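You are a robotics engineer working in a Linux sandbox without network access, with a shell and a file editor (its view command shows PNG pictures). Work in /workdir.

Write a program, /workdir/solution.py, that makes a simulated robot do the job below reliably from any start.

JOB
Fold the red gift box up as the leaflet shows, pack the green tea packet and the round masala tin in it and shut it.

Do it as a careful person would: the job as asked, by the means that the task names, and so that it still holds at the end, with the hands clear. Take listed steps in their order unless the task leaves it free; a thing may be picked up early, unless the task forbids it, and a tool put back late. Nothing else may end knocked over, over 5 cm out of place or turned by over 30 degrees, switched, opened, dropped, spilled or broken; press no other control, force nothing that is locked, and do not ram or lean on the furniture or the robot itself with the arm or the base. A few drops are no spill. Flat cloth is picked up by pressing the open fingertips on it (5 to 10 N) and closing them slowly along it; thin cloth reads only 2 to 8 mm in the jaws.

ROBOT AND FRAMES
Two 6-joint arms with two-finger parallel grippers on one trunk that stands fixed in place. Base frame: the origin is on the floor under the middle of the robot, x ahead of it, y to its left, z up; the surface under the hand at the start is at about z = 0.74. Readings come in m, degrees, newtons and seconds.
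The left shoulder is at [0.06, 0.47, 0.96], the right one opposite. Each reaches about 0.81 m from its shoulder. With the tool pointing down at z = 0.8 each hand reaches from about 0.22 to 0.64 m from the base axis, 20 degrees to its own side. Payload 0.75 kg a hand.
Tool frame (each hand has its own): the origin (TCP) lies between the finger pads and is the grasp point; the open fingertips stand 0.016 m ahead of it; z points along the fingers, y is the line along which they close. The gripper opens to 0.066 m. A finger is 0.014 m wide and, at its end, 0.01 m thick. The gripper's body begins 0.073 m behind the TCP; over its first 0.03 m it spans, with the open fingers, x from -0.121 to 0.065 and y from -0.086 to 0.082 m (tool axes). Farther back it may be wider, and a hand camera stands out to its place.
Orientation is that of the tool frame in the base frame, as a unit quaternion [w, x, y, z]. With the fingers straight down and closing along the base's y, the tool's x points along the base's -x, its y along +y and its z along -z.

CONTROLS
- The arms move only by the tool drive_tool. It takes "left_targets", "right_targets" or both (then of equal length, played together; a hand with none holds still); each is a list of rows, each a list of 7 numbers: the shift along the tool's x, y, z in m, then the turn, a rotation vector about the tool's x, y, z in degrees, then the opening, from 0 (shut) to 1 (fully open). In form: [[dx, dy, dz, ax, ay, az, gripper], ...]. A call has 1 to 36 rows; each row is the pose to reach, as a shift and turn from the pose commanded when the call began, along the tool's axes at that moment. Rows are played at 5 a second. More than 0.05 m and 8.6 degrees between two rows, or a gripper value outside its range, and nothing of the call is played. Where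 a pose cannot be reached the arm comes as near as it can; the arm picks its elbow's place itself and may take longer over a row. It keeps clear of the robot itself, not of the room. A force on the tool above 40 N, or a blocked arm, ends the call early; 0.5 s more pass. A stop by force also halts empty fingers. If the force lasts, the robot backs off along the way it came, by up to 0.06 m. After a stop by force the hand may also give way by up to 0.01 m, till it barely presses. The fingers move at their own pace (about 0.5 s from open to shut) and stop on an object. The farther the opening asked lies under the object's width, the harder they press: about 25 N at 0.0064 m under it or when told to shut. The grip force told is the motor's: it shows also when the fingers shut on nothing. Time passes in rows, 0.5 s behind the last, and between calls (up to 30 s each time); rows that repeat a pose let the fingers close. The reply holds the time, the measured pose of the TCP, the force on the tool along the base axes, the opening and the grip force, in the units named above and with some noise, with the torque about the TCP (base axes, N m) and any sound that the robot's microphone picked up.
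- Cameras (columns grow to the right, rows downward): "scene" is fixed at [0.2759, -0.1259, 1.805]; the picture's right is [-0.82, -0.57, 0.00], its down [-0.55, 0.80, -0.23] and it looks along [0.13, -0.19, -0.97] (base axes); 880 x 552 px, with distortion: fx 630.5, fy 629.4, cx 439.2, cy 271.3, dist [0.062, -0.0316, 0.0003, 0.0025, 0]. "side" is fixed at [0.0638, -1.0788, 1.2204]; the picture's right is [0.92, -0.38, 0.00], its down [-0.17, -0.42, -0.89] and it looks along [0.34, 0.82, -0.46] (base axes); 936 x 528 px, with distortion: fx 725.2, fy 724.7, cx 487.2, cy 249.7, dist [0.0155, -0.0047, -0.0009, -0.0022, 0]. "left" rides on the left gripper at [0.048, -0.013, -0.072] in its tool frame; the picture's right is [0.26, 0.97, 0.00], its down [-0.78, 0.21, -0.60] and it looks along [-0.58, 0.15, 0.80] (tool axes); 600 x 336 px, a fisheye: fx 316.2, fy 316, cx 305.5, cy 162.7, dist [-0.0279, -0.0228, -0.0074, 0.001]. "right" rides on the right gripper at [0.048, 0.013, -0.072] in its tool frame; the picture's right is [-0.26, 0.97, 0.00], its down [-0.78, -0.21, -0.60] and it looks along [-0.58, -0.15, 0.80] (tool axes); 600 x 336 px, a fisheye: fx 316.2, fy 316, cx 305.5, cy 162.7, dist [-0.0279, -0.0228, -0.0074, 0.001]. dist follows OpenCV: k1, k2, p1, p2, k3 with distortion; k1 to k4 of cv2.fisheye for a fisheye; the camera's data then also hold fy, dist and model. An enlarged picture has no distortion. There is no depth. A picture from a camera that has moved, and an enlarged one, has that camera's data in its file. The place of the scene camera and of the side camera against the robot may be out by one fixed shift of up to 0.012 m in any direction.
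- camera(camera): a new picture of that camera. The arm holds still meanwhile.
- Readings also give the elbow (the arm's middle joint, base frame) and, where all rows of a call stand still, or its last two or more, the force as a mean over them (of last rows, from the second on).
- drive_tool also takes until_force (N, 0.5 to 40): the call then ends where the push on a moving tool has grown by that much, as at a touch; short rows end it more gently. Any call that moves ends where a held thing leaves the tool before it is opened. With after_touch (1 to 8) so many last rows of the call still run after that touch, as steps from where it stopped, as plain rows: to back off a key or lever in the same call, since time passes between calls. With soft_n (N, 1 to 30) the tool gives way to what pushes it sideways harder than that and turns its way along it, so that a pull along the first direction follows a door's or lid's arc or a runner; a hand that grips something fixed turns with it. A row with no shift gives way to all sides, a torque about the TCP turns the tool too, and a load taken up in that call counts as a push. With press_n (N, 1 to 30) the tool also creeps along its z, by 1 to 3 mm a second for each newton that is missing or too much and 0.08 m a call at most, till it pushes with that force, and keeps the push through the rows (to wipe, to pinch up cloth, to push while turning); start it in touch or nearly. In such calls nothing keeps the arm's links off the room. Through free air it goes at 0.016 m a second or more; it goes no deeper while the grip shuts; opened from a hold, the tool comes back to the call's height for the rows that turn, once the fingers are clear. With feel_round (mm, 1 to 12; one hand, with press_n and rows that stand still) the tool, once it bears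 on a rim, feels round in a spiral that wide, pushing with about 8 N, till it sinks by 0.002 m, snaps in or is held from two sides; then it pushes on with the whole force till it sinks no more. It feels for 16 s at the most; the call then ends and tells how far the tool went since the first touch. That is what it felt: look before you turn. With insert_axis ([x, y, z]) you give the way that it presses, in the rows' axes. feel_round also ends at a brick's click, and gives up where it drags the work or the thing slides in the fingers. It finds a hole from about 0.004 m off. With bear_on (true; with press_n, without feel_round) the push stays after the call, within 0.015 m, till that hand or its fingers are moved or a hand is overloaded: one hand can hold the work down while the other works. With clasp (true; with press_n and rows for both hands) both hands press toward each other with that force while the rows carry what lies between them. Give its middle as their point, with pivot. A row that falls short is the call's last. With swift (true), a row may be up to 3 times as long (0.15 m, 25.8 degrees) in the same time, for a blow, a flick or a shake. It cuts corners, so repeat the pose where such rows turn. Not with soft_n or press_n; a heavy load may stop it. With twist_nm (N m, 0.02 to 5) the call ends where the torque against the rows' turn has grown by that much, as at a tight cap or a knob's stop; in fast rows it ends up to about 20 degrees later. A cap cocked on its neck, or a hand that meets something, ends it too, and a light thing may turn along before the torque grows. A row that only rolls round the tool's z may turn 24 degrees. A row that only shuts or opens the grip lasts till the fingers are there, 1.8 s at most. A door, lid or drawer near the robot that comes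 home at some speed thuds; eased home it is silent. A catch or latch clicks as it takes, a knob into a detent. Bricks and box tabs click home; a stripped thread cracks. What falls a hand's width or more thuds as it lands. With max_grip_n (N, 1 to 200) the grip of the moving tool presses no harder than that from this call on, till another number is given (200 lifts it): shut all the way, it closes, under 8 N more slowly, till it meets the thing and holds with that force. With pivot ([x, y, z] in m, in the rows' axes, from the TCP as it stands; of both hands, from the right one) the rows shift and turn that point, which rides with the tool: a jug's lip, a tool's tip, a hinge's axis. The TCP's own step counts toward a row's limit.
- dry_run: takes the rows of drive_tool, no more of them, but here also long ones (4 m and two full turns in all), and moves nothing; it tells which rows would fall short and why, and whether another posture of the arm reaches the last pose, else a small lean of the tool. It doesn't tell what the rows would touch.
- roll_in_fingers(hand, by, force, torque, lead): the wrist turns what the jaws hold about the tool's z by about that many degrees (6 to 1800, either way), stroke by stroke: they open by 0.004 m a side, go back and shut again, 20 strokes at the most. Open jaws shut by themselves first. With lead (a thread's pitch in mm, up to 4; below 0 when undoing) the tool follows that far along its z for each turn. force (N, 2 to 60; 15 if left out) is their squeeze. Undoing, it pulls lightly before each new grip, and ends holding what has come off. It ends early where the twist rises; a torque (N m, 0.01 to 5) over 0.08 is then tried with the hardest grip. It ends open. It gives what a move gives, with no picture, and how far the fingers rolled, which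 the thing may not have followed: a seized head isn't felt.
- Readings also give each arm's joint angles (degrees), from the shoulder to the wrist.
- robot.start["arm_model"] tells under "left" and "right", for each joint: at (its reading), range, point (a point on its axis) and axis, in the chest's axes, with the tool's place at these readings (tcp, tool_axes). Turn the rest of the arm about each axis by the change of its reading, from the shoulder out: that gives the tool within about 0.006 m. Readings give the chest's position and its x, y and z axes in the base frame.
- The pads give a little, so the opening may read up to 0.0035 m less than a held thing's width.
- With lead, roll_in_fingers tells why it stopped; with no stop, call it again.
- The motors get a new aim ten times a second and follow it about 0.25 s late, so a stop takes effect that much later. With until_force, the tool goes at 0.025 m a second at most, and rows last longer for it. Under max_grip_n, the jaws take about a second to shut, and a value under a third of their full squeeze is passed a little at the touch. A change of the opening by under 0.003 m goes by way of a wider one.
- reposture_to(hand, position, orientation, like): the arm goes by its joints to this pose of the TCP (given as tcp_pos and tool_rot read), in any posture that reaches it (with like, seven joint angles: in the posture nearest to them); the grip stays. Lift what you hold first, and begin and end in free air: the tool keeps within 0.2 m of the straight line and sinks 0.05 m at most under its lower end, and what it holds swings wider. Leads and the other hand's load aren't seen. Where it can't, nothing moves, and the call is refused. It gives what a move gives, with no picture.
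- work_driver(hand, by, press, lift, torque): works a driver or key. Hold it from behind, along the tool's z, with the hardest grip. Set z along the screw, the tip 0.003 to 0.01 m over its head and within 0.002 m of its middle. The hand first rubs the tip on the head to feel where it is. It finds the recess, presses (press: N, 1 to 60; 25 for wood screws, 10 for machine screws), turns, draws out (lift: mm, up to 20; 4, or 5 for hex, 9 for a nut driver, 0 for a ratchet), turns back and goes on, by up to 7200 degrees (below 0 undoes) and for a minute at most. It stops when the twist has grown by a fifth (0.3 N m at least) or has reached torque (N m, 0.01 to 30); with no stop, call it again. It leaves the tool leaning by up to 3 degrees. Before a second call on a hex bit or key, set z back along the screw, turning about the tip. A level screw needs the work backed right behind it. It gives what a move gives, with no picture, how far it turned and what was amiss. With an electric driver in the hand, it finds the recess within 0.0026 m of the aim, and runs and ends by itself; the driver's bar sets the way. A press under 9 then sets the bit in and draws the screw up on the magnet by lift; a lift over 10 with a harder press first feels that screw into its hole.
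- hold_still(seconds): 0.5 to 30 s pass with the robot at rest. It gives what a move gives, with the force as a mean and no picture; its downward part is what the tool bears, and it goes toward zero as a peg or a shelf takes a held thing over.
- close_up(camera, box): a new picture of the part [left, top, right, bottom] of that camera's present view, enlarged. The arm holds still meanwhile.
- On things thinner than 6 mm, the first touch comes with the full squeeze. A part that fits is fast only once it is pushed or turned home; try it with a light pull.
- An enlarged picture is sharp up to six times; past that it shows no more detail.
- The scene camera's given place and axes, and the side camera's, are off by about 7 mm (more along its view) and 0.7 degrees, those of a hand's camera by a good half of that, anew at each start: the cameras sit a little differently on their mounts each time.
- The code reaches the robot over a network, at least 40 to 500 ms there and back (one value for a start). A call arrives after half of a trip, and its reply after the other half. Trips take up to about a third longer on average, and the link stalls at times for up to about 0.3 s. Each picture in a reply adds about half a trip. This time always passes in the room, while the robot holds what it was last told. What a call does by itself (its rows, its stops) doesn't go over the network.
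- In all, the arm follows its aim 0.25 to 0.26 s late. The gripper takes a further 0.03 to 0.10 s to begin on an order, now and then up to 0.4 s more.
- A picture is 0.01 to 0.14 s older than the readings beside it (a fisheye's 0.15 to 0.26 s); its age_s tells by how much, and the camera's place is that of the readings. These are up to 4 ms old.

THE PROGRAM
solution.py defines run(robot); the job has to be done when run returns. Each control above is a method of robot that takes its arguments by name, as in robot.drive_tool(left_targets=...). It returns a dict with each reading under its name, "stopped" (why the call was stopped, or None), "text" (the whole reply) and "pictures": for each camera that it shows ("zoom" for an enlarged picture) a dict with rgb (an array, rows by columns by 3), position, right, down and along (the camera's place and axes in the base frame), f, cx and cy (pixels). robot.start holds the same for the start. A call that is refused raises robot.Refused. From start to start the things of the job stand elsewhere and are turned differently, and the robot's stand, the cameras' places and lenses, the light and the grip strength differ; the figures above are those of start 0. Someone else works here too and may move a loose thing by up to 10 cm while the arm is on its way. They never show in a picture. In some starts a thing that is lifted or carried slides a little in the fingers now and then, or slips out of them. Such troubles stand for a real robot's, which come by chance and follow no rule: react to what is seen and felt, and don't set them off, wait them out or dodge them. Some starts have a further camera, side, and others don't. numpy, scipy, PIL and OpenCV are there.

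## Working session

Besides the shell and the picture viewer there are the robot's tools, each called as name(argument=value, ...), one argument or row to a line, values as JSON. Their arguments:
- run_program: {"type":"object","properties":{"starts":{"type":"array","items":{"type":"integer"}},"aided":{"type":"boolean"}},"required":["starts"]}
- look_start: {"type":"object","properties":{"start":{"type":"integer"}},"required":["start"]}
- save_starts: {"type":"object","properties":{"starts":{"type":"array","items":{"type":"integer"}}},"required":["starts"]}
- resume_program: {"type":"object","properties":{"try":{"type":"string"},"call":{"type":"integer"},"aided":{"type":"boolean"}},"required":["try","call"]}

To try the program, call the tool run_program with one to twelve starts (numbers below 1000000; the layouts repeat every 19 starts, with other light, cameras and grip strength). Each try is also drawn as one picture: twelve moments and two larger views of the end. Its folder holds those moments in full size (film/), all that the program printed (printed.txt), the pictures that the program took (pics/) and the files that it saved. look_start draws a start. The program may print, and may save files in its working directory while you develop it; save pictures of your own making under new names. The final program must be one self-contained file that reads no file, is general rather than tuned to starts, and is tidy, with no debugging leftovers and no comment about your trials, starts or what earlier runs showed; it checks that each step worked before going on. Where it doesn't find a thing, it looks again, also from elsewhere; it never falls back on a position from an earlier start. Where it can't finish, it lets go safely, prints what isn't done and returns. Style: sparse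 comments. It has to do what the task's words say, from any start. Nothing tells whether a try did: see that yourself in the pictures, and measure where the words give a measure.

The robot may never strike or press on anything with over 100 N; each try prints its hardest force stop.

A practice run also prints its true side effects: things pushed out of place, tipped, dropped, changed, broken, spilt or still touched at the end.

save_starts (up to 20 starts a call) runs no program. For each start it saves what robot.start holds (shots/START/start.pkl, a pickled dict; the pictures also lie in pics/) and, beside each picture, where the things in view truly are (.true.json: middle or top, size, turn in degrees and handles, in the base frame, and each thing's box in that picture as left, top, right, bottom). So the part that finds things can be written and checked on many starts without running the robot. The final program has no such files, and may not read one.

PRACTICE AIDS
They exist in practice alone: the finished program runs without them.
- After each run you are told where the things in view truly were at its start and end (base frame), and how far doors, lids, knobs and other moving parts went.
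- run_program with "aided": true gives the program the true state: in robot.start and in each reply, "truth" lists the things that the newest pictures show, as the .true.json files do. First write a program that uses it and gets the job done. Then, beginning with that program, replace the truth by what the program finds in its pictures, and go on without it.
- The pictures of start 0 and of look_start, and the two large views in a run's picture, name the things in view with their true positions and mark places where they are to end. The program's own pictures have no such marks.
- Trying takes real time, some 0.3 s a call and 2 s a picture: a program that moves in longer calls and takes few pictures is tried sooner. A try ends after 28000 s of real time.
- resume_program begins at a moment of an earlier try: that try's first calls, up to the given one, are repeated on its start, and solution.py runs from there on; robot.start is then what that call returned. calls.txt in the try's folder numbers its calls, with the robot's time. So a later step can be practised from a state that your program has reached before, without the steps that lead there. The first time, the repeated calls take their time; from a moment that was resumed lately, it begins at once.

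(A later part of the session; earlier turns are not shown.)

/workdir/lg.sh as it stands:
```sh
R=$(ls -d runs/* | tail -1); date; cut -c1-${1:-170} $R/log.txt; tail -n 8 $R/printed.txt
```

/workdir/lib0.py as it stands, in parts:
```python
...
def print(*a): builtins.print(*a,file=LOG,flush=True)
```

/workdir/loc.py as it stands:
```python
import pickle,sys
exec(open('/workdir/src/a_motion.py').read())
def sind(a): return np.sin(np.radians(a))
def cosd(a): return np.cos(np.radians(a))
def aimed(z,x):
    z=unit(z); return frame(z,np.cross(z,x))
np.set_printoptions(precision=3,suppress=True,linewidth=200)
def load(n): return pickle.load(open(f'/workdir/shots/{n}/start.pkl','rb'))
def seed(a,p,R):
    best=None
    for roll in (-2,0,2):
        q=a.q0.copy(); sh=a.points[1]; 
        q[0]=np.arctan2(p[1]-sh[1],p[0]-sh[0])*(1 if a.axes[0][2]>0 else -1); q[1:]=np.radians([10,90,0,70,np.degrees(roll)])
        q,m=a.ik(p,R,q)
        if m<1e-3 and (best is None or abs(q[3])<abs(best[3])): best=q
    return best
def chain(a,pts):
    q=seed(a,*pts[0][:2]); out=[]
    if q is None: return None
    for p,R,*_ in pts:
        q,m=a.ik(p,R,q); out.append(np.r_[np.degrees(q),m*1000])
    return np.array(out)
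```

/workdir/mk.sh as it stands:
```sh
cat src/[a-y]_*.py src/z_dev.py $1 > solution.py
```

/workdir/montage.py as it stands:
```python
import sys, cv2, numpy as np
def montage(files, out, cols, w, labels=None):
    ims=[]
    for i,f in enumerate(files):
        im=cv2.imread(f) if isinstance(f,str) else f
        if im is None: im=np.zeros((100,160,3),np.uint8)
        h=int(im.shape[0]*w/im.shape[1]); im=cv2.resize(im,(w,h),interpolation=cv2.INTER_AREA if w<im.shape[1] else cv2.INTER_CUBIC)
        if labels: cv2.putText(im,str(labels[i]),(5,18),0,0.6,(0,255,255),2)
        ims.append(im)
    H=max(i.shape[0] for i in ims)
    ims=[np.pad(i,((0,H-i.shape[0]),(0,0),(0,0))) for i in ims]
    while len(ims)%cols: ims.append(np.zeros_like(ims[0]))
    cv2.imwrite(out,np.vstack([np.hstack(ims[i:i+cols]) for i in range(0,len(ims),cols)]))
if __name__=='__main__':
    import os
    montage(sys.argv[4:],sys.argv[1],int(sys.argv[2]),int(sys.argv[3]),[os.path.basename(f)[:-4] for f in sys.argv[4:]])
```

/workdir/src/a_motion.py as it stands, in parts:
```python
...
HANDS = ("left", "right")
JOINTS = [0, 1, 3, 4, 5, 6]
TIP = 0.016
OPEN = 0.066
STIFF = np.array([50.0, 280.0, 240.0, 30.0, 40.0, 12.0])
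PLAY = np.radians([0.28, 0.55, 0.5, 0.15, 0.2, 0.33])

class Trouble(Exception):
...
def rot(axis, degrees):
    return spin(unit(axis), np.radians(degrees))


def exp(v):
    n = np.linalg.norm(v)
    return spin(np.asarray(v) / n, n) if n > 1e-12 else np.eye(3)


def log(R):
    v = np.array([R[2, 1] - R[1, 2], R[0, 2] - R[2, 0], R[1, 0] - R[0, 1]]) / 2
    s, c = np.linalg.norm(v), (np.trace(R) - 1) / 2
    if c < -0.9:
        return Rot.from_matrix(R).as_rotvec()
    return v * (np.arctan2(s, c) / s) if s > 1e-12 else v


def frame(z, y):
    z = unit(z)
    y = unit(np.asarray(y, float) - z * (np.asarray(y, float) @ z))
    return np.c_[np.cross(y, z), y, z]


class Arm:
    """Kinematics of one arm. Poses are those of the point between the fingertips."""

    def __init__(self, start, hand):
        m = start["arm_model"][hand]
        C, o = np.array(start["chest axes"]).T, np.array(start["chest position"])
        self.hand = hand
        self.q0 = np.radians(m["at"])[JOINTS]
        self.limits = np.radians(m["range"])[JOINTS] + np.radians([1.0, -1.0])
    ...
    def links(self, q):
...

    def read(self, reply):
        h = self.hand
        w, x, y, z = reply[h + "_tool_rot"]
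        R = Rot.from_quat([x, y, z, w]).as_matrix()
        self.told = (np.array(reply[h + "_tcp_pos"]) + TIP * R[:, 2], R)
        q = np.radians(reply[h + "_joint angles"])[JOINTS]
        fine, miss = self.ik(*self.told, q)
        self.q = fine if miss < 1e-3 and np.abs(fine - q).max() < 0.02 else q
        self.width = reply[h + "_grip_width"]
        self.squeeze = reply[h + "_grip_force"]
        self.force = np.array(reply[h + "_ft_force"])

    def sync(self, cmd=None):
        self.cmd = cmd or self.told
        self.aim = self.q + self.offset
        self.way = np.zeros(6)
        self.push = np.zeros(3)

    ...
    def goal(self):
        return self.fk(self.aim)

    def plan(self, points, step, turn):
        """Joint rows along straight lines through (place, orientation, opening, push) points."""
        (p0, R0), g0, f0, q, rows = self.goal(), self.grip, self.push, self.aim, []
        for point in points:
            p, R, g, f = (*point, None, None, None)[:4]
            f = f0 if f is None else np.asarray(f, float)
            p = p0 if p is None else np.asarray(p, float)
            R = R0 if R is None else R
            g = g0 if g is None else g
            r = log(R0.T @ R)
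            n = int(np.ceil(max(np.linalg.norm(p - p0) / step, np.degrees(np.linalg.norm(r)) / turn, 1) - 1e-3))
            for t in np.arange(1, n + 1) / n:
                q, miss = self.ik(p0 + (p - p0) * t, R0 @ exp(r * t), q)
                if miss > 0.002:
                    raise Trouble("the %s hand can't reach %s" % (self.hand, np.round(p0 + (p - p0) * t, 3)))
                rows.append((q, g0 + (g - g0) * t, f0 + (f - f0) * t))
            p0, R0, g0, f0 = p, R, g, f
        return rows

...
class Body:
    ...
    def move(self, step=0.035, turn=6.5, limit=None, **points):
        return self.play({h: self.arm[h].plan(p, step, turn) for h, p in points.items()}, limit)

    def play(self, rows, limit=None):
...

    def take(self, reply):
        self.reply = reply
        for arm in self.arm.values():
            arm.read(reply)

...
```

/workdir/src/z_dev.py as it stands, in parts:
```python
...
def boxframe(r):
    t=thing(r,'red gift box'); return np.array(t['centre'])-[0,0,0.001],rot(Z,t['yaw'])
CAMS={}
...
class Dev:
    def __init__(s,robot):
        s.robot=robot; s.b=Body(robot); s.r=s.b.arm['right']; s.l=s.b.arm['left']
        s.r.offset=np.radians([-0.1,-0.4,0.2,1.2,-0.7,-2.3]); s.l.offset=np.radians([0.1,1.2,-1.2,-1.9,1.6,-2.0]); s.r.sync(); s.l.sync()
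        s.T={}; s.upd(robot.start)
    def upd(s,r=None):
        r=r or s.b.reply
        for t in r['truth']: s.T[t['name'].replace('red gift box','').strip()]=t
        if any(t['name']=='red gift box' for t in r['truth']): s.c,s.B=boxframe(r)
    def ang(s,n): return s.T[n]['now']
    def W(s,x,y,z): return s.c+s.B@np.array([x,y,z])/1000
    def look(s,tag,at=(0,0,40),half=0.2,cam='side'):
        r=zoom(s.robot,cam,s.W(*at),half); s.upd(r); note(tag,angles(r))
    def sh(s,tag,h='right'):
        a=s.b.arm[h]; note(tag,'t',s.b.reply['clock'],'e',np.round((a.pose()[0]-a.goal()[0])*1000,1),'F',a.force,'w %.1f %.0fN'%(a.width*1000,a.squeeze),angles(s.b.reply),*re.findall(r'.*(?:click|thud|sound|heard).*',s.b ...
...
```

```bash
cd /workdir && cat > t3.py <<'EOF'
exec(open('loc.py').read())
np.set_printoptions(precision=4)
for n in (16,0):
  S=load(n)
  for h in HANDS:
    a=Arm(S,h); p,R,P,A=a.links(np.zeros(6)); print(h,p,R.round(3).tolist()); print(np.c_[P,A]); 
print(S['arm_model']['right']['at'],S['arm_model']['right']['range'])
EOF
python3 t3.py; python3 -c "
import json
T=json.load(open('/workdir/shots/16/pics/000_scene.true.json'))
T=T if isinstance(T,list) else T
import pprint
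s=json.dumps(T); print(s[:1500])"
```

```text
left [0.1193 0.47   1.7758] [[1.0, 0.001, -0.001], [-0.001, 1.0, 0.0], [0.001, -0.0, 1.0]]
[[ 0.0599  0.47    0.912   0.      0.     -1.    ]
 [ 0.0599  0.47    0.9601 -0.      1.      0.    ]
 [ 0.1195  0.47    1.2601 -0.      1.      0.    ]
 [ 0.1195  0.47    1.4602  0.     -0.     -1.    ]
 [ 0.1194  0.47    1.5601 -0.      1.     -0.    ]
 [ 0.1194  0.4701  1.6648 -0.0001 -0.0001 -1.    ]]
right [ 0.1195 -0.47    1.7759] [[1.0, -0.001, -0.001], [0.001, 1.0, -0.0], [0.001, 0.0, 1.0]]
[[ 0.0599 -0.47    0.9121  0.      0.      1.    ]
 [ 0.0599 -0.47    0.9601  0.      1.      0.    ]
 [ 0.1195 -0.47    1.2601  0.      1.      0.    ]
 [ 0.1195 -0.47    1.4601  0.0001 -0.      1.    ]
 [ 0.1195 -0.47    1.5601  0.      1.      0.    ]
 [ 0.1196 -0.47    1.6649  0.0003 -0.      1.    ]]
left [0.1194 0.4702 1.7759] [[1.0, 0.001, -0.001], [-0.001, 1.0, -0.0], [0.001, 0.0, 1.0]]
[[ 0.06    0.4702  0.9122  0.      0.     -1.    ]
 [ 0.06    0.4702  0.9602  0.0002  1.      0.    ]
 [ 0.1196  0.4702  1.2602  0.0002  1.     -0.    ]
 [ 0.1196  0.4702  1.4602 -0.      0.0001 -1.    ]
 [ 0.1196  0.4702  1.5601  0.0003  1.      0.0001]
 [ 0.1196  0.4701  1.6649 -0.      0.     -1.    ]]
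right [ 0.1194 -0.4698  1.7759] [[1.0, -0.001, -0.001], [0.001, 1.0, 0.0], [0.001, -0.0, 1.0]]
[[ 0.0598 -0.4698  0.9121  0.      0.      1.    ]
 [ 0.0598 -0.4698  0.9602  0.0002  1.      0.    ]
 [ 0.1194 -0.4698  1.2602  0.0002  1.     -0.    ]
 [ 0.1194 -0.4698  1.4602  0.0001 -0.0001  1.    ]
 [ 0.1195 -0.4698  1.5602  0.0002  1.     -0.    ]
 [ 0.1195 -0.4698  1.6649  0.0001 -0.      1.    ]]
[9.71, -18.04, 0.0, 118.88, 0.0, 80.17, 9.61] [[-175.0, 175.0], [-104.0, 70.0], [0.0, 0.0], [2.0, 178.0], [-175.0, 175.0], [-105.0, 126.0], [-175.0, 175.0]]
{"time_s": 0.0, "things": [{"name": "red gift box", "centre": [0.384, -0.132, 0.747], "size": [0.171, 0.112, 0.002], "yaw": -90.0, "tilt": 0, "foot_top_z": [0.746, 0.748], "box": [490, 270, 605, 357]}, {"name": "green tea packet", "centre": [0.448, 0.246, 0.754], "size": [0.085, 0.052, 0.017], "yaw": 20.0, "tilt": 0, "foot_top_z": [0.746, 0.763], "box": [301, 208, 340, 265]}, {"name": "red gift box inside", "top": [0.388, -0.132, 0.748], "size": [0.132, 0.086], "yaw": -90.0}, {"name": "round masala tin", "centre": [0.346, 0.259, 0.754], "size": [0.056, 0.056, 0.017], "yaw": 31.0, "tilt": 0, "foot_top_z": [0.746, 0.763], "box": [278, 278, 316, 315]}, {"name": "red gift box front wall", "centre": [0.299, -0.132, 0.747], "moves": "turns", "axis": [0.0, 1.0, 0.0], "pivot": [0.328, -0.132, 0.747], "now": 0.0, "shut_open": [90.0, 0.0], "box": [486, 339, 602, 395]}, {"name": "red gift box right front ear", "centre": [0.301, -0.24, 0.747], "handles": [[0.305, -0.259, 0.747]], "moves": "turns", "axis": [-1.0, 0.0, 0.0], "pivot": [0.299, -0.215, 0.747], "now": -0.0, "shut_open": [90.0, 0.0], "box": [597, 358, 636, 396]}, {"name": "red gift box left front ear", "centre": [0.301, -0.024, 0.747], "handles": [[0.304, -0.005, 0.747]], "moves":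 "turns", "axis": [1.0, 0.0, 0.0], "pivot": [0.298, -0.049, 0.747], "now": -0.0, "shut_open": [90.0, 0.0], "box": [455, 336, 492, 376]}, {"name": "red gift box left inner wall", "centre": [0.384, 0.045, 0.747], "handles": [[0.384, 0.066, 0.747]], "move
```

```bash
cd /workdir && python3 - <<'EOF'
s=open('src/a_motion.py').read()
a=s.index('class Arm:'); b=s.index('    def read(self, reply):')
new='''def about(axis, angle):
    c, s = np.cos(angle), np.sin(angle)
    i, j = (axis + 1) % 3, (axis + 2) % 3
    R = np.zeros(np.shape(angle) + (3, 3))
    R[..., axis, axis], R[..., i, i], R[..., j, j], R[..., j, i], R[..., i, j] = 1, c, c, s, -s
    return R


def wrap(angle):
    return (angle + np.pi) % (2 * np.pi) - np.pi


class Arm:
    """Kinematics of one arm. Poses are those of the point between the fingertips."""

    def __init__(self, start, hand):
        m = start["arm_model"][hand]
        self.hand = hand
        P = np.array(m["point"])[JOINTS] @ np.array(start["chest axes"]) + start["chest position"]
        self.shoulder = P[1]
        self.upper, self.fore = np.linalg.norm(P[2] - P[1]), np.linalg.norm(P[4] - P[2])
        self.reach = np.linalg.norm(np.array(m["tcp"]) - m["point"][5]) + TIP
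        self.sign = np.where([1, 0, 0, 1, 0, 1], np.sign(m["axis"][0][2]), 1)
        self.limits = np.radians(m["range"])[JOINTS] + np.radians([1.0, -1.0])
        self.offset = np.zeros(6)
        self.bias = np.zeros(6)
        self.read(start)
        self.sync()
        self.grip = self.width

    def links(self, q):
        R, p, P, A = np.eye(3), self.shoulder, [], []
        bones = (0 * Z, self.upper * (np.sin(CROOK) * X + np.cos(CROOK) * Z), self.fore * Z, 0 * Z, 0 * Z, self.reach * Z)
        for axis, angle, bone in zip((2, 1, 1, 2, 1, 2), q, bones):
            R = R @ about(axis, angle)
            P.append(p)
            A.append(R[:, axis])
            p = p + R @ bone
        return p, R, np.array(P), np.array(A)

    def fk(self, q):
        return self.links(q)[:2]

    def ik(self, p, R, flip=False):
        """Joint angles for any number of poses, and how far each lies inside the arm's range (radians)."""
        w = p - self.reach * R[..., 2] - self.shoulder
        r, a, b = np.hypot(w[..., 0], w[..., 1]), self.upper, self.fore
        c = (r * r + w[..., 2] ** 2 - a * a - b * b) / (2 * a * b)
        bend = np.arccos(np.clip(c, -1, 1))
        yaw = np.arctan2(w[..., 1], w[..., 0])
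        lift = np.arctan2(r, w[..., 2]) - np.arctan2(b * np.sin(bend), a + b * np.cos(bend))
        M = about(1, -lift - bend) @ about(2, -yaw) @ R
        s = np.where(flip, -1, 1)
        q = np.stack([yaw, lift - CROOK, bend + CROOK, np.arctan2(s * M[..., 1, 2], s * M[..., 0, 2]),
                      s * np.arccos(np.clip(M[..., 2, 2], -1, 1)), np.arctan2(s * M[..., 2, 1], -s * M[..., 2, 0])], -1)
        room = np.minimum(q - self.limits[:, 0], self.limits[:, 1] - q).min(-1)
        return q, np.minimum(room, (0.97 - c) * 2)

    def nearest(self, p, R, q):
        both, room = self.ik(np.array([p, p]), np.array([R, R]), np.array([False, True]))
        k = np.abs(both - q).sum(1).argmin()
        return both[k], room[k]

'''
s=s[:a]+new+s[b:]
s=s.replace('''        q = np.radians(reply[h + "_joint angles"])[JOINTS]
        fine, miss = self.ik(*self.told, q)
        self.q = fine if miss < 1e-3 and np.abs(fine - q).max() < 0.02 else q
''','''        q = np.radians(reply[h + "_joint angles"])[JOINTS] * self.sign
        fine = self.nearest(*self.told, q)[0]
        self.q = fine if np.abs(fine - q).max() < 0.02 else q
''')
s=s.replace('''                q, miss = self.ik(p0 + (p - p0) * t, R0 @ exp(r * t), q)
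                if miss > 0.002:
''','''                last, (q, room) = q, self.nearest(p0 + (p - p0) * t, R0 @ exp(r * t), q)
                if room < -0.01 or np.abs(q - last).max() > 1:
''')
s=s.replace('OPEN = 0.066\n','OPEN = 0.066\nCROOK = np.arctan2(0.0596, 0.3)\n')
open('src/a_motion.py','w').write(s)
s=open('src/z_dev.py').read()
s=s.replace("s.l.offset=np.radians([0.1,1.2,-1.2,-1.9,1.6,-2.0])","s.l.offset=np.radians([0.1,1.2,-1.2,-1.9,1.6,-2.0])*s.l.sign")
open('src/z_dev.py','w').write(s)
s=open('loc.py').read()
s=s[:s.index('def seed')]+'''
def feas(a,P,R,C,yaw,flip=False):
    """P (n,3) mm->m box frame, R (n,3,3); C (m,3), yaw (m) deg -> room deg (m), q"""
    B=about(2,np.radians(yaw)); p=C[:,None]+np.einsum('mij,nj->mni',B,P); M=B[:,None]@R[None]
    q,room=a.ik(p,M,flip); jump=np.abs(np.diff(q,axis=1)).max((1,2))
    return np.degrees(np.minimum(np.minimum(room.min(1),0.9-jump),np.abs(q[...,4]).min(1)-0.15)),q
'''
open('loc.py','w').write(s)
EOF
cat > t2.py <<'EOF'
exec(open('loc.py').read())
S=load(16); A={h:Arm(S,h) for h in HANDS}
for a in A.values():
    print(a.reach,a.upper,a.fore,(a.fk(a.q)[0]-a.told[0])*1000,np.degrees(a.q)-np.array(S[a.hand+'_joint angles'])[JOINTS]*a.sign)
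def path(end,side,gam=30):
  H=np.array([.0833*side,.056*end,.001]); x=X*side
  def hold(phi,eps,back=0):
    t=np.array([0,end*cosd(phi),sind(phi)]); n=np.array([0,-end*sind(phi),cosd(phi)]); e=cosd(eps)*x+sind(eps)*n
    z=-(cosd(gam)*e+sind(gam)*t)
    return (H+(33*t+28*e-back*z)/1000,aimed(z,-t))
  L=[hold(0,55,40),hold(0,55)]+[hold(p,e) for p,e in ((15,52),(30,45),(45,35),(60,25),(80,5),(95,-5),(115,-12),(134,-18))]
  return np.array([l[0] for l in L]),np.array([l[1] for l in L])
def runs(ok,Y_):
    s=''; i=0
    while i<len(ok):
        if ok[i]:
            j=i
            while j+1<len(ok) and ok[j+1]: j+=1
            s+='%d..%d '%(Y_[i],Y_[j]); i=j
        i+=1
    return s
if __name__=='__main__':
 Y_=np.arange(-180,180,5)
 for cx,cy in ((.33,-.05),(.33,-.15),(.40,-.15),(.37,-.36),(.38,-.25)):
  for end in (1,-1):
   print(cx,cy,end,end=' | ')
   for h in HANDS:
    for side in (1,-1):
     for flip in (False,True):
      r,q=feas(A[h],*path(end,side),np.tile([cx,cy,.746],(len(Y_),1)),Y_,flip)
      if (r>3).any(): print(h[0]+'+-'[side<0]+'f'*flip,runs(r>3,Y_),end='| ')
   print()
EOF
time python3 t2.py
```

```text
0.21574856695355787 0.3058445029749594 0.29999809999398325 [0. 0. 0.] [ 0.07   0.057 -0.105 -0.005  0.05  -0.004]
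0.21575069461706514 0.3058938377934409 0.2999871663921642 [-0.  0. -0.] [ 0.007  0.047 -0.035 -0.017 -0.005 -0.021]
0.33 -0.05 1 | l+f 45..50 | l-f 5..10 | r+f -170..-165 -130..-130 155..170 | r-f 65..65 100..105 125..140 | 
0.33 -0.05 -1 | l+f -175..-170 | l-f -135..-130 | r+f -115..-115 -80..-75 -55..-40 | r-f -25..-10 10..15 50..50 | 
0.33 -0.15 1 | r+f -180..-75 135..175 | r-f -5..145 | 
0.33 -0.15 -1 | r+f -180..-35 175..175 | r-f -45..105 | 
0.4 -0.15 1 | r+f -180..-170 -150..-120 135..175 | r-f 30..55 80..130 | 
0.4 -0.15 -1 | r+f -150..-125 -100..-50 | r-f -45..10 30..60 | 
0.37 -0.36 1 | r+f -150..-90 95..135 | r-f -50..10 85..125 | 
0.37 -0.36 -1 | r+f -180..-170 -95..-55 130..175 | r-f -85..-45 30..90 | 
0.38 -0.25 1 | l+ 90..95 | l- -50..-40 | r+f -180..-85 115..160 | r-f -25..65 90..130 | 
0.38 -0.25 -1 | l+ 130..140 | l- -90..-85 | r+f -180..-115 -90..-50 155..175 | r-f -65..-20 0..95 | 
real	0m2.398s
user	0m1.982s
sys	0m0.231s
```

```bash
cd /workdir
python3 - <<'EOF'
import json,glob,numpy as np
for n in range(19):
    T={}
    for f in glob.glob(f'/workdir/shots/{n}/pics/*.true.json'):
        for t in json.load(open(f))['things']: T[t['name']]=t
    o=[t for k,t in T.items() if 'gift' not in k and 'tea' not in k and 'tin' not in k]
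    b=T['grey work board']; c=np.array(b['centre'][:2]); y=np.radians(b['yaw']); u=np.array([np.cos(y),np.sin(y)]); v=np.array([-u[1],u[0]])
    L=lambda t:(np.round([(np.array(t['centre'][:2])-c)@u,(np.array(t['centre'][:2])-c)@v],3).tolist(),int((t['yaw']-b['yaw']+180)%360-180))
    print(n,b['centre'][:2],'box',*L(T['red gift box']),'tea',L(T['green tea packet'])[0] if 'green tea packet' in T else '','tin',L(T['round masala tin'])[0] if 'round masala tin' in T else '',[(t['name'][:12],L(t),t['size']) for t in o if 'board' not in t['name'] and 'centre' in t])
EOF
```

```text
0 [0.31, -0.402] box [-0.071, 0.013] -95 tea [-0.356, -0.029] tin [-0.31, -0.19] []
1 [0.454, -0.11] box [0.068, -0.052] -22 tea [-0.327, -0.112] tin [-0.281, 0.09] []
2 [0.398, -0.111] box [-0.0, -0.073] 0 tea [-0.269, -0.016] tin [-0.374, -0.025] []
3 [0.457, -0.132] box [-0.0, -0.073] 0 tea [-0.265, -0.035] tin [-0.34, -0.148] []
4 [0.453, -0.003] box [0.068, -0.028] -48 tea [-0.289, -0.16] tin [-0.3, 0.081] []
5 [0.407, -0.082] box [0.061, -0.033] -41 tea [-0.283, 0.077] tin [-0.317, -0.026] []
6 [0.409, -0.08] box [0.04, 0.004] 111 tea [-0.278, 0.029] tin [-0.402, -0.099] []
7 [0.407, -0.082] box [-0.072, -0.019] -51 tea [-0.388, -0.11] tin [-0.301, 0.009] []
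8 [0.407, -0.082] box [-0.0, -0.073] 0 tea [-0.356, -0.027] tin [-0.234, 0.06] []
9 [0.402, -0.091] box [-0.0, -0.073] 0 tea [-0.346, 0.084] tin [-0.391, -0.123] []
10 [0.371, -0.204] box [0.036, -0.06] -23 tea [-0.383, -0.088] tin [-0.26, -0.12] []
11 [0.406, -0.134] box [0.069, -0.058] 20 tea [-0.269, 0.036] tin [-0.336, -0.119] []
12 [0.445, -0.137] box [-0.029, -0.069] -2 tea [-0.35, 0.03] tin [-0.33, -0.166] []
13 [0.285, -0.427] box [-0.17, 0.017] -65 tea [-0.39, -0.055] tin [-0.349, -0.177] []
14 [0.456, -0.117] box [-0.0, -0.073] 0 tea [-0.326, 0.077] tin [-0.341, -0.135] []
15 [0.453, -0.165] box [-0.002, 0.005] -118 tea [-0.377, -0.054] tin [-0.255, -0.139] []
16 [0.457, -0.132] box [-0.0, -0.073] 0 tea [-0.378, -0.009] tin [-0.391, -0.111] []
17 [0.457, -0.032] box [0.085, -0.066] -7 tea [-0.24, 0.056] tin [-0.269, -0.144] []
18 [0.457, -0.132] box [-0.0, -0.073] 0 tea [-0.351, -0.161] tin [-0.262, 0.085] []
```

```bash
cd /workdir && python3 montage.py v/m.png 2 900 shots/16/pics/000_side.png shots/16/pics/000_scene.png shots/0/pics/000_side.png shots/6/pics/000_scene.png
```

```text
(no output)
```

View /workdir/v/m.png

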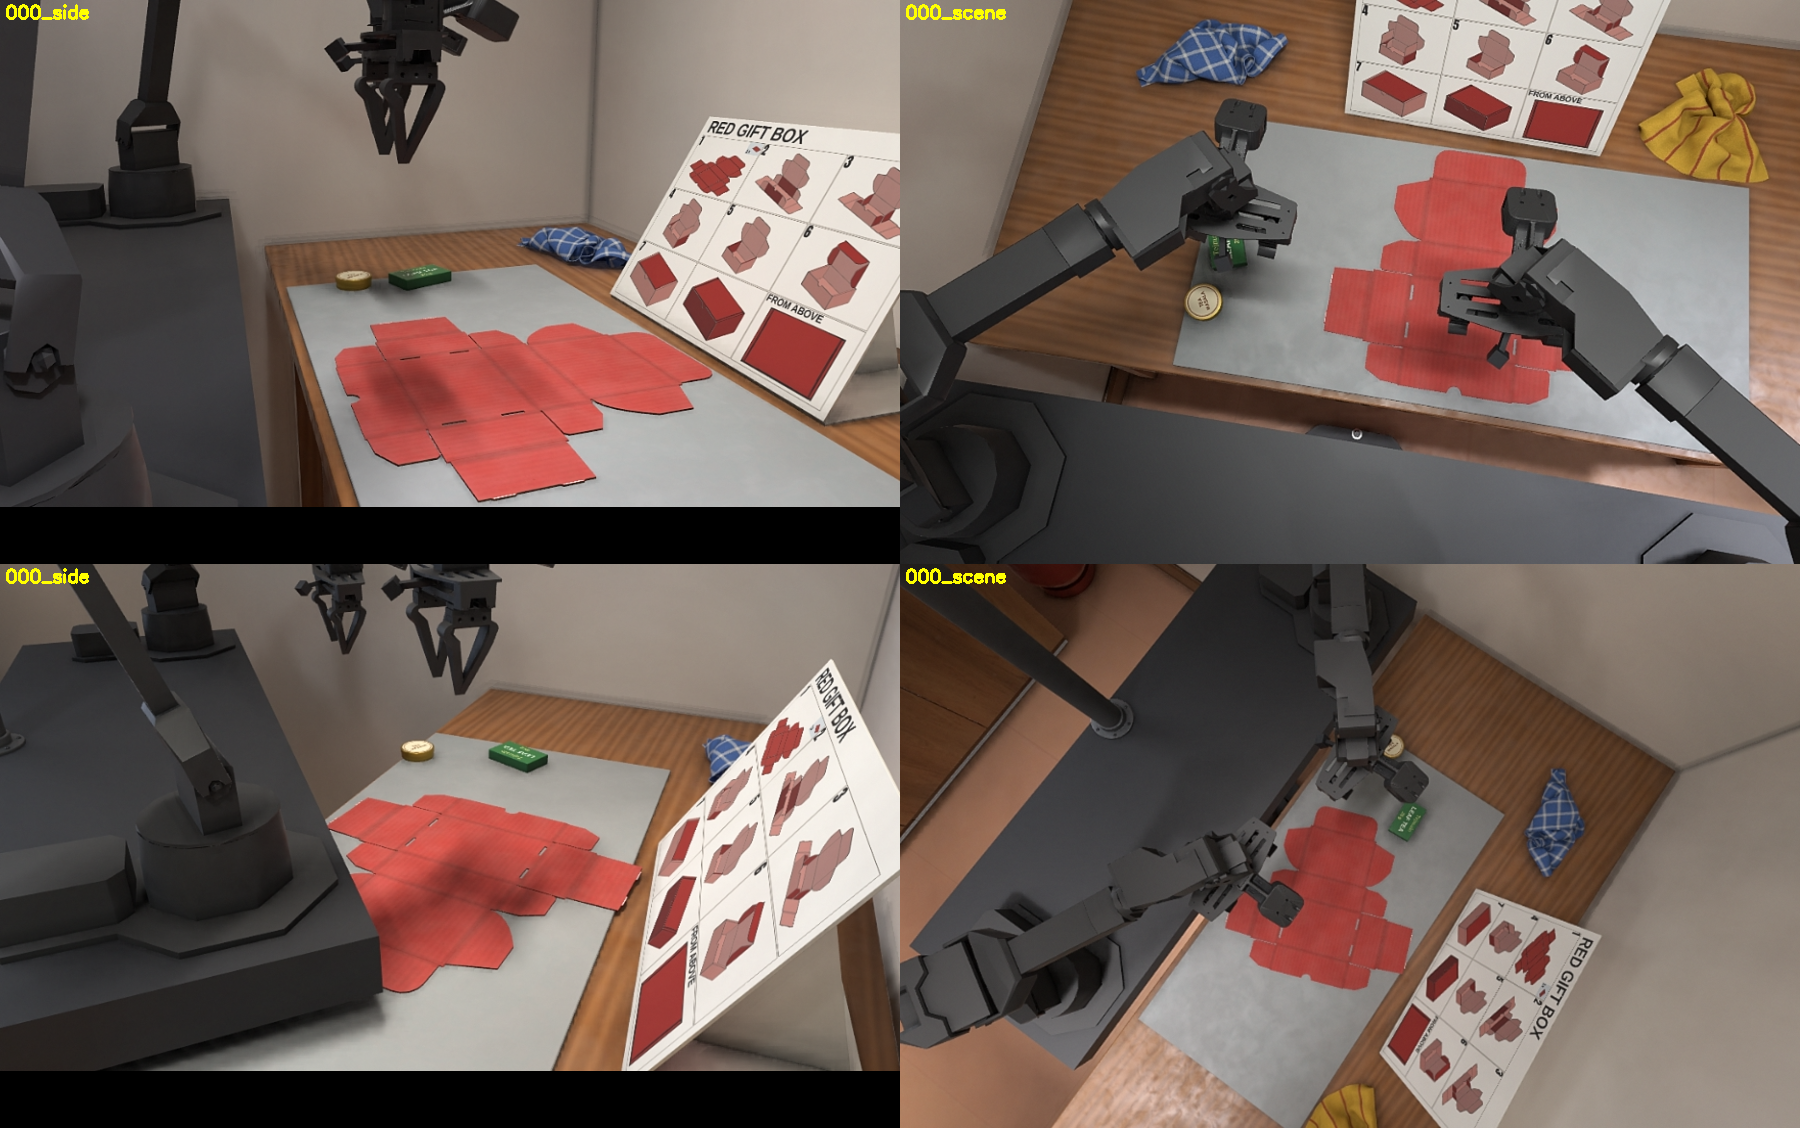

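```bash
cd /workdir && python3 - <<'EOF'
s=open('src/a_motion.py').read()
s=s.replace('''    def take(self, reply):''','''    def repose(self, hand, q):
        arm = self.arm[hand]
        p, R = arm.fk(q - arm.offset)
        x, y, z, w = Rot.from_matrix(R).as_quat()
        like = np.insert(np.degrees((q - arm.offset) * arm.sign), 2, 0)
        self.take(self.robot.reposture_to(hand=hand, position=(p - TIP * R[:, 2]).tolist(), orientation=[w, x, y, z], like=like.tolist()))
        arm.sync((p, R))
        arm.aim = q

    def take(self, reply):''')
open('src/a_motion.py','w').write(s)
s=open('src/z_dev.py').read()
s=s[:s.index('def p1(')]
s=s.replace("return s.c+s.B@np.array([x,y,z])/1000","return s.c+s.B@np.array([x,y,z])/1000")
s=s.replace("return np.array(t['centre'])-[0,0,0.001],rot(Z,t['yaw'])","return np.array(t['centre'])-[0,0,0.001],rot(Z,t['yaw'])")
s+='''
def V(*a): return np.array(a,float)
def world(d,pts,h='right',pose=None):
    c,B=pose or (d.c,d.B); fix=V(0.0025,0,0) if h=='right' else 0*X
    out=[]
    for pt in pts:
        p,R,g,N=(*pt,None,None)[:4]
        out.append((c+fix+B@p/1000,B@R,None if g is None else g/1000,None if N is None else (-N*Z if np.isscalar(N) else B@N)))
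    return out
def go(d,pts,h='right',**k): return d.b.move(**{h:world(d,pts,h)},**k)
def travel(d,pt,h='right',flip=False,high=0.9):
    a=d.b.arm[h]; p,R,g,_=world(d,[pt],h)[0]; p0,R0=a.goal(); g=a.grip if g is None else g
    def raised(p,R,f):
        for z in np.arange(max(high,p[2]),p[2]-.011,-.01):
            t=V(p[0],p[1],max(z,p[2])); q,room=a.ik(t,R,f)
            if room>0.03: return t,q
        raise Trouble('no way up %s'%p)
    f0=a.aim[4]<0
    t0,q0=raised(p0,R0,f0); t1,q1=raised(p,R,flip)
    rows=a.plan([(t0,R0,None,0*Z)],.04,7)
    if f0!=flip:
        d.b.play({h:rows}); d.b.repose(h,q1); rows=[]
    else:
        ts=np.linspace(0,1,60); L=[a.fk(q0+(q1-q0)*t) for t in ts]
        n=int(np.ceil(59*max(max(np.linalg.norm(u[0]-v[0])/.04,np.degrees(np.linalg.norm(log(u[1].T@v[1])))/7) for u,v in zip(L,L[1:]))))
        rows+=[(q0+(q1-q0)*t,g,0*Z) for t in np.arange(1,n+1)/n]
        d.b.play({h:rows},200)
    d.b.move(**{h:[(p,R,g,0*Z)]},limit=200)
def p1(d,o,u,xdir,L,phi0,phi1,N=24,P=8,h='right',high=0.84):
    b=d.b; a=b.arm[h]; ax=np.cross(u,Z); R0=aimed(-Z,xdir); R0=frame(-Z,u*np.sign(R0[:,1]@u))
    dd=min(9,(66-L*cosd(phi0))/2+1)
    def at(lam,w,N,g=None,up=0):
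        S=rot(ax,lam)
        return (o-u*(dd+10)+S@u*(w/2+10)+up*Z,S@R0,w if g is None else g,N)
    flat=phi0<4; pose=d.c,d.B
    lam=-2.3 if flat else 2
    travel(d,at(lam,66,0,up=45),h,high=high); go(d,[at(lam,66,0,up=15)],h,step=.02)
    go(d,[at(lam,66,0,up=2),at(lam,66,N/3,up=1),at(lam,66,N,up=1),at(lam,66,N,up=1)],h,step=0.004); out=[]
    T=lambda: np.dot(b.reply[h+'_wrist_torque'],d.B@ax)
    if flat:
        out.append('%.2f'%T())
        while lam<1 and T()>0.55:
            lam+=0.25; go(d,[at(lam,66,N,up=1)],h); out.append('%.2f'%T())
        gap=66-L-dd; dd-=gap-1
        w=66-gap+1
    else: w=L*cosd(phi0)+dd
    go(d,[at(lam,w,N,w-9,up=1)]*5,h,limit=P); d.sh('closed %s'%out,h)
    dd=a.width*1000+.5-L*cosd(phi0) if not flat else dd
    E=lambda f: np.array([dd+10+L*cosd(f),L*sind(f)-1])
    s=E(phi0)@[-sind(lam),cosd(lam)]; rows=[]
    for f in np.linspace(phi0,phi1,int((phi1-phi0)/5)+2)[1:]:
        e=E(f); n=np.linalg.norm(e); lam=np.degrees(np.arctan2(e[1],e[0])-np.arcsin(s/n)); w=np.sqrt(n*n-s*s)-10
        rows.append(at(lam,w,N*.7,max(w-10,0)))
    go(d,rows,h); d.sh('lean %.0f w %.0f'%(lam,w),h)
    go(d,[at(lam,w,5),at(lam,(w+66)/2,5),at(lam,66,5),at(lam,66,0,up=5),at(lam,66,0,up=10)],h,limit=200)
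    p,R=a.goal(); b.move(**{h:[(p-0.04*R[:,2],R)]},step=0.02); d.sh('away',h); d.upd()
def front(x,r,phi,g,N=0,sg=1,lam=None,off=0):
    t=V(0,-cosd(phi),sind(phi)); z=-t if lam is None else -V(0,-cosd(lam),sind(lam))
    return (V(x,-56,1)+r*t+off*np.cross(X,z),aimed(z,sg*X),g,N)
def slide(d,c1,yaw1,pt,h='right',lift=1.5):
    y0=np.degrees(np.arctan2(d.B[1,0],d.B[0,0])); c0=d.c; c1=V(*c1,c0[2]); n=int(max(abs(yaw1-y0)/5,np.linalg.norm(c1-c0)/.015))+2
    d.b.move(**{h:[world(d,[pt],h,(c0+(c1-c0)*t+lift*Z/1000,rot(Z,y0+(yaw1-y0)*t)))[0] for t in np.linspace(0,1,n)]})
    d.c,d.B=c1,rot(Z,yaw1)
'''
open('src/z_dev.py','w').write(s)
EOF
cat > e14.py <<'EOF'
def run(robot):
    d=Dev(robot); b=d.b; a=d.r; n='front wall'
    d.look('0')
    for phi1 in (48,78):
        p1(d,V(40,-56,2),-Y,X,57.5,d.ang(n),phi1,N=24 if d.ang(n)<4 else 14)
    e0=d.ang(n); d.look('up',(40,-60,20),.15)
    def ent(g,back):
        p,R,_,_=front(40,57.5,e0,g,lam=62); return (p+(20-back)*R[:,2]+(g/2-6)*np.cross(X,R[:,2]),R,g,0)
    travel(d,ent(44,60),high=.84); go(d,[ent(44,0)],step=.012); d.sh('entry')
    p0=ent(44,0)[0]; p1_,R,_,_=front(40,38,62,0)
    go(d,[(p0+(p1_-p0)*t,R,44*(1-t),1) for t in (.15,.3,.5,.7,.85,1,1,1)]); d.sh('shut')
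    go(d,[front(40,38,90,0,1)],turn=5); d.sh('90')
    slide(d,(.335,-.15),-105,front(40,38,90,0)); d.sh('slid')
    go(d,[front(40,38,f,0,2) for f in range(90,137,5)]+[front(40,38,136,0,2)]*2); d.sh('136')
    b.take(robot.hold_still(seconds=5))
    go(d,[front(40,38,f,0,1) for f in range(130,84,-5)]+[front(40,38,84,g,0) for g in (10,25,40,40)]+[front(40,80,84,40,0)]); d.sh('free'); d.look('end')
EOF
cat > t4.py <<'EOF'
exec(open('loc.py').read())
S=load(16); a=Arm(S,'right')
for c,yaw in (((.384,-.132,.746),-90),((.335,-.15,.746),-105)):
  B=rot(Z,yaw)
  for sg in (1,-1):
    for phi in (45,62,90,136):
        t=np.array([0,-cosd(phi),sind(phi)]); q,r=a.ik(c+B@(np.array([40,-56,1])+38*t)/1000,B@aimed(-t,sg*X)); print(sg,phi,np.degrees(q).round(),int(np.degrees(r)))
EOF
python3 t4.py; sh mk.sh e14.py
```

```text
1 45 [ 73.  27. 129. -81.  43.  55.] 42
1 62 [ 63.  21. 124. -52.  32.  18.] 47
1 90 [ 48.  25. 108.  -0.  47. -42.] 43
1 136 [ 33.  56.  65.  24.  99. -61.] 12
-1 45 [  73.   27.  129.  -81.   43. -125.] 42
-1 62 [  63.   21.  124.  -52.   32. -162.] 11
-1 90 [ 48.  25. 108.  -0.  47. 138.] 35
-1 136 [ 33.  56.  65.  24.  99. 119.] 12
1 45 [ 84.  30. 122. -58.  55.  55.] 39
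1 62 [ 74.  22. 123. -43.  43.  33.] 47
1 90 [ 55.  20. 117.  -0.  43. -20.] 48
1 136 [ 33.  43.  92.  33.  81. -58.] 25
-1 45 [  84.   30.  122.  -58.   55. -125.] 39
-1 62 [  74.   22.  123.  -43.   43. -147.] 26
-1 90 [ 55.  20. 117.  -0.  43. 160.] 14
-1 136 [ 33.  43.  92.  33.  81. 122.] 25
```

run_program(
  starts=[16],
  aided=true,
)

```text
start 16: the program ran to its end; ended at 59 s after 31 calls; force stops 0; side effects: none; picture: runs/022_start16/film.png
truly, at the start (base frame, m): red gift box middle [0.384, -0.132, 0.747], turned -90.0 degrees; green tea packet middle [0.448, 0.246, 0.754], turned 20.0 degrees; red gift box inside top [0.388, -0.132, 0.748], turned -90.0 degrees; round masala tin middle [0.346, 0.259, 0.754], turned 31.0 degrees; red gift box front wall middle [0.299, -0.132, 0.747], turned to 0.0 degrees (shut 90.0, open 0.0); red gift box right front ear middle [0.301, -0.24, 0.747], turned to -0.0 degrees (shut 90.0, open 0.0); red gift box left front ear middle [0.301, -0.024, 0.747], turned to -0.0 degrees (shut 90.0, open 0.0); red gift box left inner wall middle [0.384, 0.045, 0.747], turned to -0.0 degrees (shut 90.0, open 0.0); red gift box right outer wall middle [0.384, -0.247, 0.747], turned to 0.0 degrees (shut 90.0, open 0.0); red gift box left outer wall middle [0.384, -0.017, 0.747], turned to 0.0 degrees (shut 90.0, open 0.0); grey work board middle [0.457, -0.132, 0.743], turned -90.0 degrees; red gift box back wall middle [0.469, -0.132, 0.747], turned to -0.0 degrees (shut 90.0, open 0.0); red gift box left wall top middle [0.384, 0.014, 0.747], turned to -0.0 degrees (shut 90.0, open 0.0); red gift box right wall top middle [0.384, -0.278, 0.747], turned to -0.0 degrees (shut 90.0, open 0.0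); red gift box right back ear middle [0.467, -0.24, 0.747], turned to 0.0 degrees (shut 90.0, open 0.0); red gift box left back ear middle [0.467, -0.024, 0.747], turned to 0.0 degrees (shut 90.0, open 0.0)
truly, at the end (base frame, m): red gift box middle [0.401, -0.168, 0.747], turned -103.0 degrees; green tea packet middle [0.448, 0.246, 0.754], turned 20.0 degrees; red gift box inside top [0.405, -0.168, 0.748], turned -103.0 degrees; round masala tin middle [0.346, 0.259, 0.754], turned 31.0 degrees; red gift box front wall middle [0.322, -0.149, 0.761], turned to 28.3 degrees (shut 90.0, open 0.0); red gift box right front ear middle [0.299, -0.255, 0.76], turned to 0.0 degrees (shut 90.0, open 0.0); red gift box left front ear middle [0.347, -0.044, 0.76], turned to 0.0 degrees (shut 90.0, open 0.0); red gift box right outer wall middle [0.375, -0.28, 0.747], turned to 0.0 degrees (shut 90.0, open 0.0); red gift box right wall top middle [0.368, -0.31, 0.747], turned to 0.0 degrees (shut 90.0, open 0.0); red gift box right inner wall middle [0.361, -0.34, 0.747], turned to 0.0 degrees (shut 90.0, open 0.0); grey work board middle [0.457, -0.132, 0.743], turned -90.0 degrees; red gift box left outer wall middle [0.427, -0.056, 0.747], turned to -0.0 degrees (shut 90.0, open 0.0); red gift box back wall middle [0.484, -0.187, 0.747], turned to -0.1 degrees (shut 90.0, open 0.0); red gift box left wall top middle [0.434, -0.025, 0.747], turned to 0.0 degrees (shut 90.0, open 0.0); red gift box right back ear middle [0.458, -0.292, 0.747], turned to 0.2 degrees (shut 90.0, open 0.0); red gift box left inner wall middle [0.441, 0.005, 0.747], turned to 0.0 degrees (shut 90.0, open 0.0)
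truly, parts that move: red gift box front wall turns from 90 (shut) to 0 (open) degrees: 0 at the start, 0 to 76.3 on the way, 28.3 at the end; red gift box right front ear turns from 90 (shut) to 0 (open) degrees: -0 at the start, -0 to 0.1 on the way, 0 at the end; red gift box left front ear turns from 90 (shut) to 0 (open) degrees: -0 at the start, -0 to -0 on the way, 0 at the end; red gift box left inner wall turns from 90 (shut) to 0 (open) degrees: -0 at the start, -0 to -0 on the way, 0 at the end; red gift box right outer wall turns from 90 (shut) to 0 (open) degrees: 0 at the start, 0 to 0.2 on the way, 0 at the end; red gift box left outer wall turns from 90 (shut) to 0 (open) degrees: 0 at the start, 0 to 0.2 on the way, -0 at the end; red gift box back wall turns from 90 (shut) to 0 (open) degrees: -0 at the start, -0.1 to -0 on the way, -0.1 at the end; red gift box left wall top turns from 90 (shut) to 0 (open) degrees: -0 at the start, -0 to -0 on the way, 0 at the end
```

```bash
cd /workdir && sh lg.sh 200; tail -1 $(ls -d runs/* | tail -1)/calls.txt
```

```text
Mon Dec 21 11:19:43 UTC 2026
0  box [0.384, -0.132, 0.747] yaw -90.0 tilt 0
closed ['1.03', '0.83', '0.69', '0.12'] t 12.6 e [ 0.6 -0.3  0.2] F [ 3.3  3.1 11.6] w 61.8 6N  box [0.383, -0.132, 0.747] yaw -90.0 tilt 0
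lean 38 w 56 t 15.3 e [ 3.1  1.2 -4.8] F [-7.2 -3.8 18.8] w 45.5 0N fw=8 box [0.384, -0.131, 0.747] yaw -90.0 tilt 0
away t 18.1 e [-0.8  0.1 -2.4] F [-1.5  0.2 -4. ] w 66.0 0N fw=8 box [0.385, -0.131, 0.747] yaw -90.0 tilt 0
closed [] t 26.2 e [-0.6 -0.1 -0.2] F [-5.5 -4.5 14.7] w 63.3 7N fw=9 box [0.385, -0.131, 0.747] yaw -90.0 tilt 0
lean 58 w 52 t 29.7 e [-0.2  3.1  1.4] F [-11.4  -9.   21.6] w 52.6 6N fw=76 box [0.386, -0.13, 0.747] yaw -89.0 tilt 0
away t 32.5 e [ 0.   1.  -0.2] F [-9.3 -5.5  2.4] w 65.8 0N fw=36 box [0.386, -0.13, 0.747] yaw -89.0 tilt 0
up fw=36 box [0.386, -0.13, 0.747] yaw -89.0 tilt 0
entry t 40.2 e [0.1 1.7 1.2] F [-2.5 -3.5  2.4] w 43.5 0N fw=36 box [0.386, -0.13, 0.747] yaw -89.0 tilt 0
shut t 42.5 e [1.9 1.5 2.5] F [-0.4 -0.5 -1.9] w 2.0 33N fw=44 box [0.41, -0.13, 0.747] yaw -89.0 tilt 0
90 t 44.4 e [-3.8  5.9  3.6] F [-6.6 -2.5  8. ] w 3.3 33N fw=51 box [0.418, -0.126, 0.747] yaw -88.0 tilt 0
slid t 46.1 e [3.9 1.8 2.5] F [4.3 5.1 0.3] w 3.3 33N fw=52 box [0.371, -0.159, 0.747] yaw -104.0 tilt 0
  HALT stopped in row 9 (right hand): the held thing left the tool; the commanded pose is now the measured one []
136 t 48.6 e [0. 0. 0.] F [ 5.8  3.5 -4.4] w 0.0 26N fw=28 box [0.401, -0.167, 0.747] yaw -103.0 tilt 0
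free t 58.6 e [-1.9 -1.6  1.7] F [-0.2 -1.6 -4.1] w 40.0 0N fw=28 box [0.401, -0.168, 0.747] yaw -103.0 tilt 0
end fw=28 box [0.401, -0.168, 0.747] yaw -103.0 tilt 0
31 58.8 s close_up
```

```bash
cd /workdir && grep -n close_up runs/022_start16/calls.txt; cat > e15.py <<'EOF'
def run(robot):
    d=Dev(robot); b=d.b; a=d.r; n='front wall'
    e0=d.ang(n)
    def ent(g,back,off):
        p,R,_,_=front(40,46,e0,g,lam=62); return (p+(11-back)*R[:,2]+off*np.cross(X,R[:,2]),R,g,0)
    travel(d,ent(36,45,6),high=.84); go(d,[ent(36,0,6)],step=.012); d.sh('entry')
    go(d,[ent(24,0,0),ent(12,0,0),ent(0,0,0),ent(0,0,0),ent(0,0,0)]); d.sh('shut')
    go(d,[front(40,35,62,0,2)],step=.004); d.sh('62')
    go(d,[front(40,35,f,0,1) for f in (70,80,90)],turn=5); d.sh('90')
    slide(d,(.335,-.15),-105,front(40,35,90,0)); d.sh('slid')
    go(d,[front(40,35,f,0,2) for f in range(90,137,5)]+[front(40,35,136,0,2)]*2); d.sh('136')
    b.take(robot.hold_still(seconds=5))
    go(d,[front(40,35,f,0,1) for f in range(130,84,-5)]+[front(40,35,84,g,0) for g in (10,25,40,40)]+[front(40,80,84,40,0)]); d.sh('free'); d.look('end')
EOF
sh mk.sh e15.py
```

```text
1:1 0.2 s close_up
21:21 32.8 s close_up
31:31 58.8 s close_up
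```

resume_program(
  try="022_start16",
  call=21,
  aided=true,
)

```text
start 16: the program ran to its end; ended at 60 s after 12 calls; force stops 0; side effects: none; picture: runs/023_start16/film.png
truly, at the start (base frame, m): red gift box middle [0.384, -0.132, 0.747], turned -90.0 degrees; green tea packet middle [0.448, 0.246, 0.754], turned 20.0 degrees; red gift box inside top [0.388, -0.132, 0.748], turned -90.0 degrees; round masala tin middle [0.346, 0.259, 0.754], turned 31.0 degrees; red gift box front wall middle [0.299, -0.132, 0.747], turned to 0.0 degrees (shut 90.0, open 0.0); red gift box right front ear middle [0.301, -0.24, 0.747], turned to -0.0 degrees (shut 90.0, open 0.0); red gift box left front ear middle [0.301, -0.024, 0.747], turned to -0.0 degrees (shut 90.0, open 0.0); red gift box left inner wall middle [0.384, 0.045, 0.747], turned to -0.0 degrees (shut 90.0, open 0.0); red gift box right outer wall middle [0.384, -0.247, 0.747], turned to 0.0 degrees (shut 90.0, open 0.0); red gift box left outer wall middle [0.384, -0.017, 0.747], turned to 0.0 degrees (shut 90.0, open 0.0); grey work board middle [0.457, -0.132, 0.743], turned -90.0 degrees; red gift box back wall middle [0.469, -0.132, 0.747], turned to -0.0 degrees (shut 90.0, open 0.0); red gift box left wall top middle [0.384, 0.014, 0.747], turned to -0.0 degrees (shut 90.0, open 0.0); red gift box right wall top middle [0.384, -0.278, 0.747], turned to -0.0 degrees (shut 90.0, open 0.0); red gift box right back ear middle [0.467, -0.24, 0.747], turned to 0.0 degrees (shut 90.0, open 0.0); red gift box left back ear middle [0.467, -0.024, 0.747], turned to 0.0 degrees (shut 90.0, open 0.0)
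truly, at the end (base frame, m): red gift box middle [0.339, -0.153, 0.747], turned -106.0 degrees; green tea packet middle [0.448, 0.246, 0.754], turned 19.0 degrees; red gift box inside top [0.343, -0.154, 0.748], turned -106.0 degrees; round masala tin middle [0.346, 0.259, 0.754], turned 31.0 degrees; red gift box front wall middle [0.281, -0.136, 0.775], turned to 80.0 degrees (shut 90.0, open 0.0); red gift box right front ear middle [0.251, -0.24, 0.774], turned to -0.2 degrees (shut 90.0, open 0.0); red gift box right outer wall middle [0.307, -0.263, 0.747], turned to 0.0 degrees (shut 90.0, open 0.0); red gift box right wall top middle [0.298, -0.293, 0.747], turned to 0.0 degrees (shut 90.0, open 0.0); red gift box left front ear middle [0.311, -0.032, 0.774], turned to -0.2 degrees (shut 90.0, open 0.0); red gift box right inner wall middle [0.29, -0.323, 0.747], turned to 0.0 degrees (shut 90.0, open 0.0); red gift box back wall middle [0.421, -0.177, 0.747], turned to -0.0 degrees (shut 90.0, open 0.0); red gift box right back ear middle [0.389, -0.28, 0.747], turned to 0.1 degrees (shut 90.0, open 0.0); red gift box left outer wall middle [0.372, -0.043, 0.747], turned to 0.0 degrees (shut 90.0, open 0.0); red gift box left wall top middle [0.38, -0.013, 0.747], turned to 0.0 degrees (shut 90.0, open 0.0); grey work board middle [0.457, -0.132, 0.743], turned -90.0 degrees; red gift box left back ear middle [0.45, -0.073, 0.747], turned to 0.3 degrees (shut 90.0, open 0.0)
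truly, parts that move: red gift box front wall turns from 90 (shut) to 0 (open) degrees: 0 at the start, 0 to 137.3 on the way, 80 at the end; red gift box right front ear turns from 90 (shut) to 0 (open) degrees: -0 at the start, -0.2 to -0 on the way, -0.2 at the end; red gift box left front ear turns from 90 (shut) to 0 (open) degrees: -0 at the start, -0.2 to -0 on the way, -0.2 at the end; red gift box left inner wall turns from 90 (shut) to 0 (open) degrees: -0 at the start, -0 to -0 on the way, -0 at the end; red gift box right outer wall turns from 90 (shut) to 0 (open) degrees: 0 at the start, 0 to 0.2 on the way, 0 at the end; red gift box left outer wall turns from 90 (shut) to 0 (open) degrees: 0 at the start, 0 to 0.3 on the way, 0 at the end; red gift box back wall turns from 90 (shut) to 0 (open) degrees: -0 at the start, -0.1 to 0.1 on the way, -0 at the end; red gift box left wall top turns from 90 (shut) to 0 (open) degrees: -0 at the start, -0 to -0 on the way, 0 at the end
```

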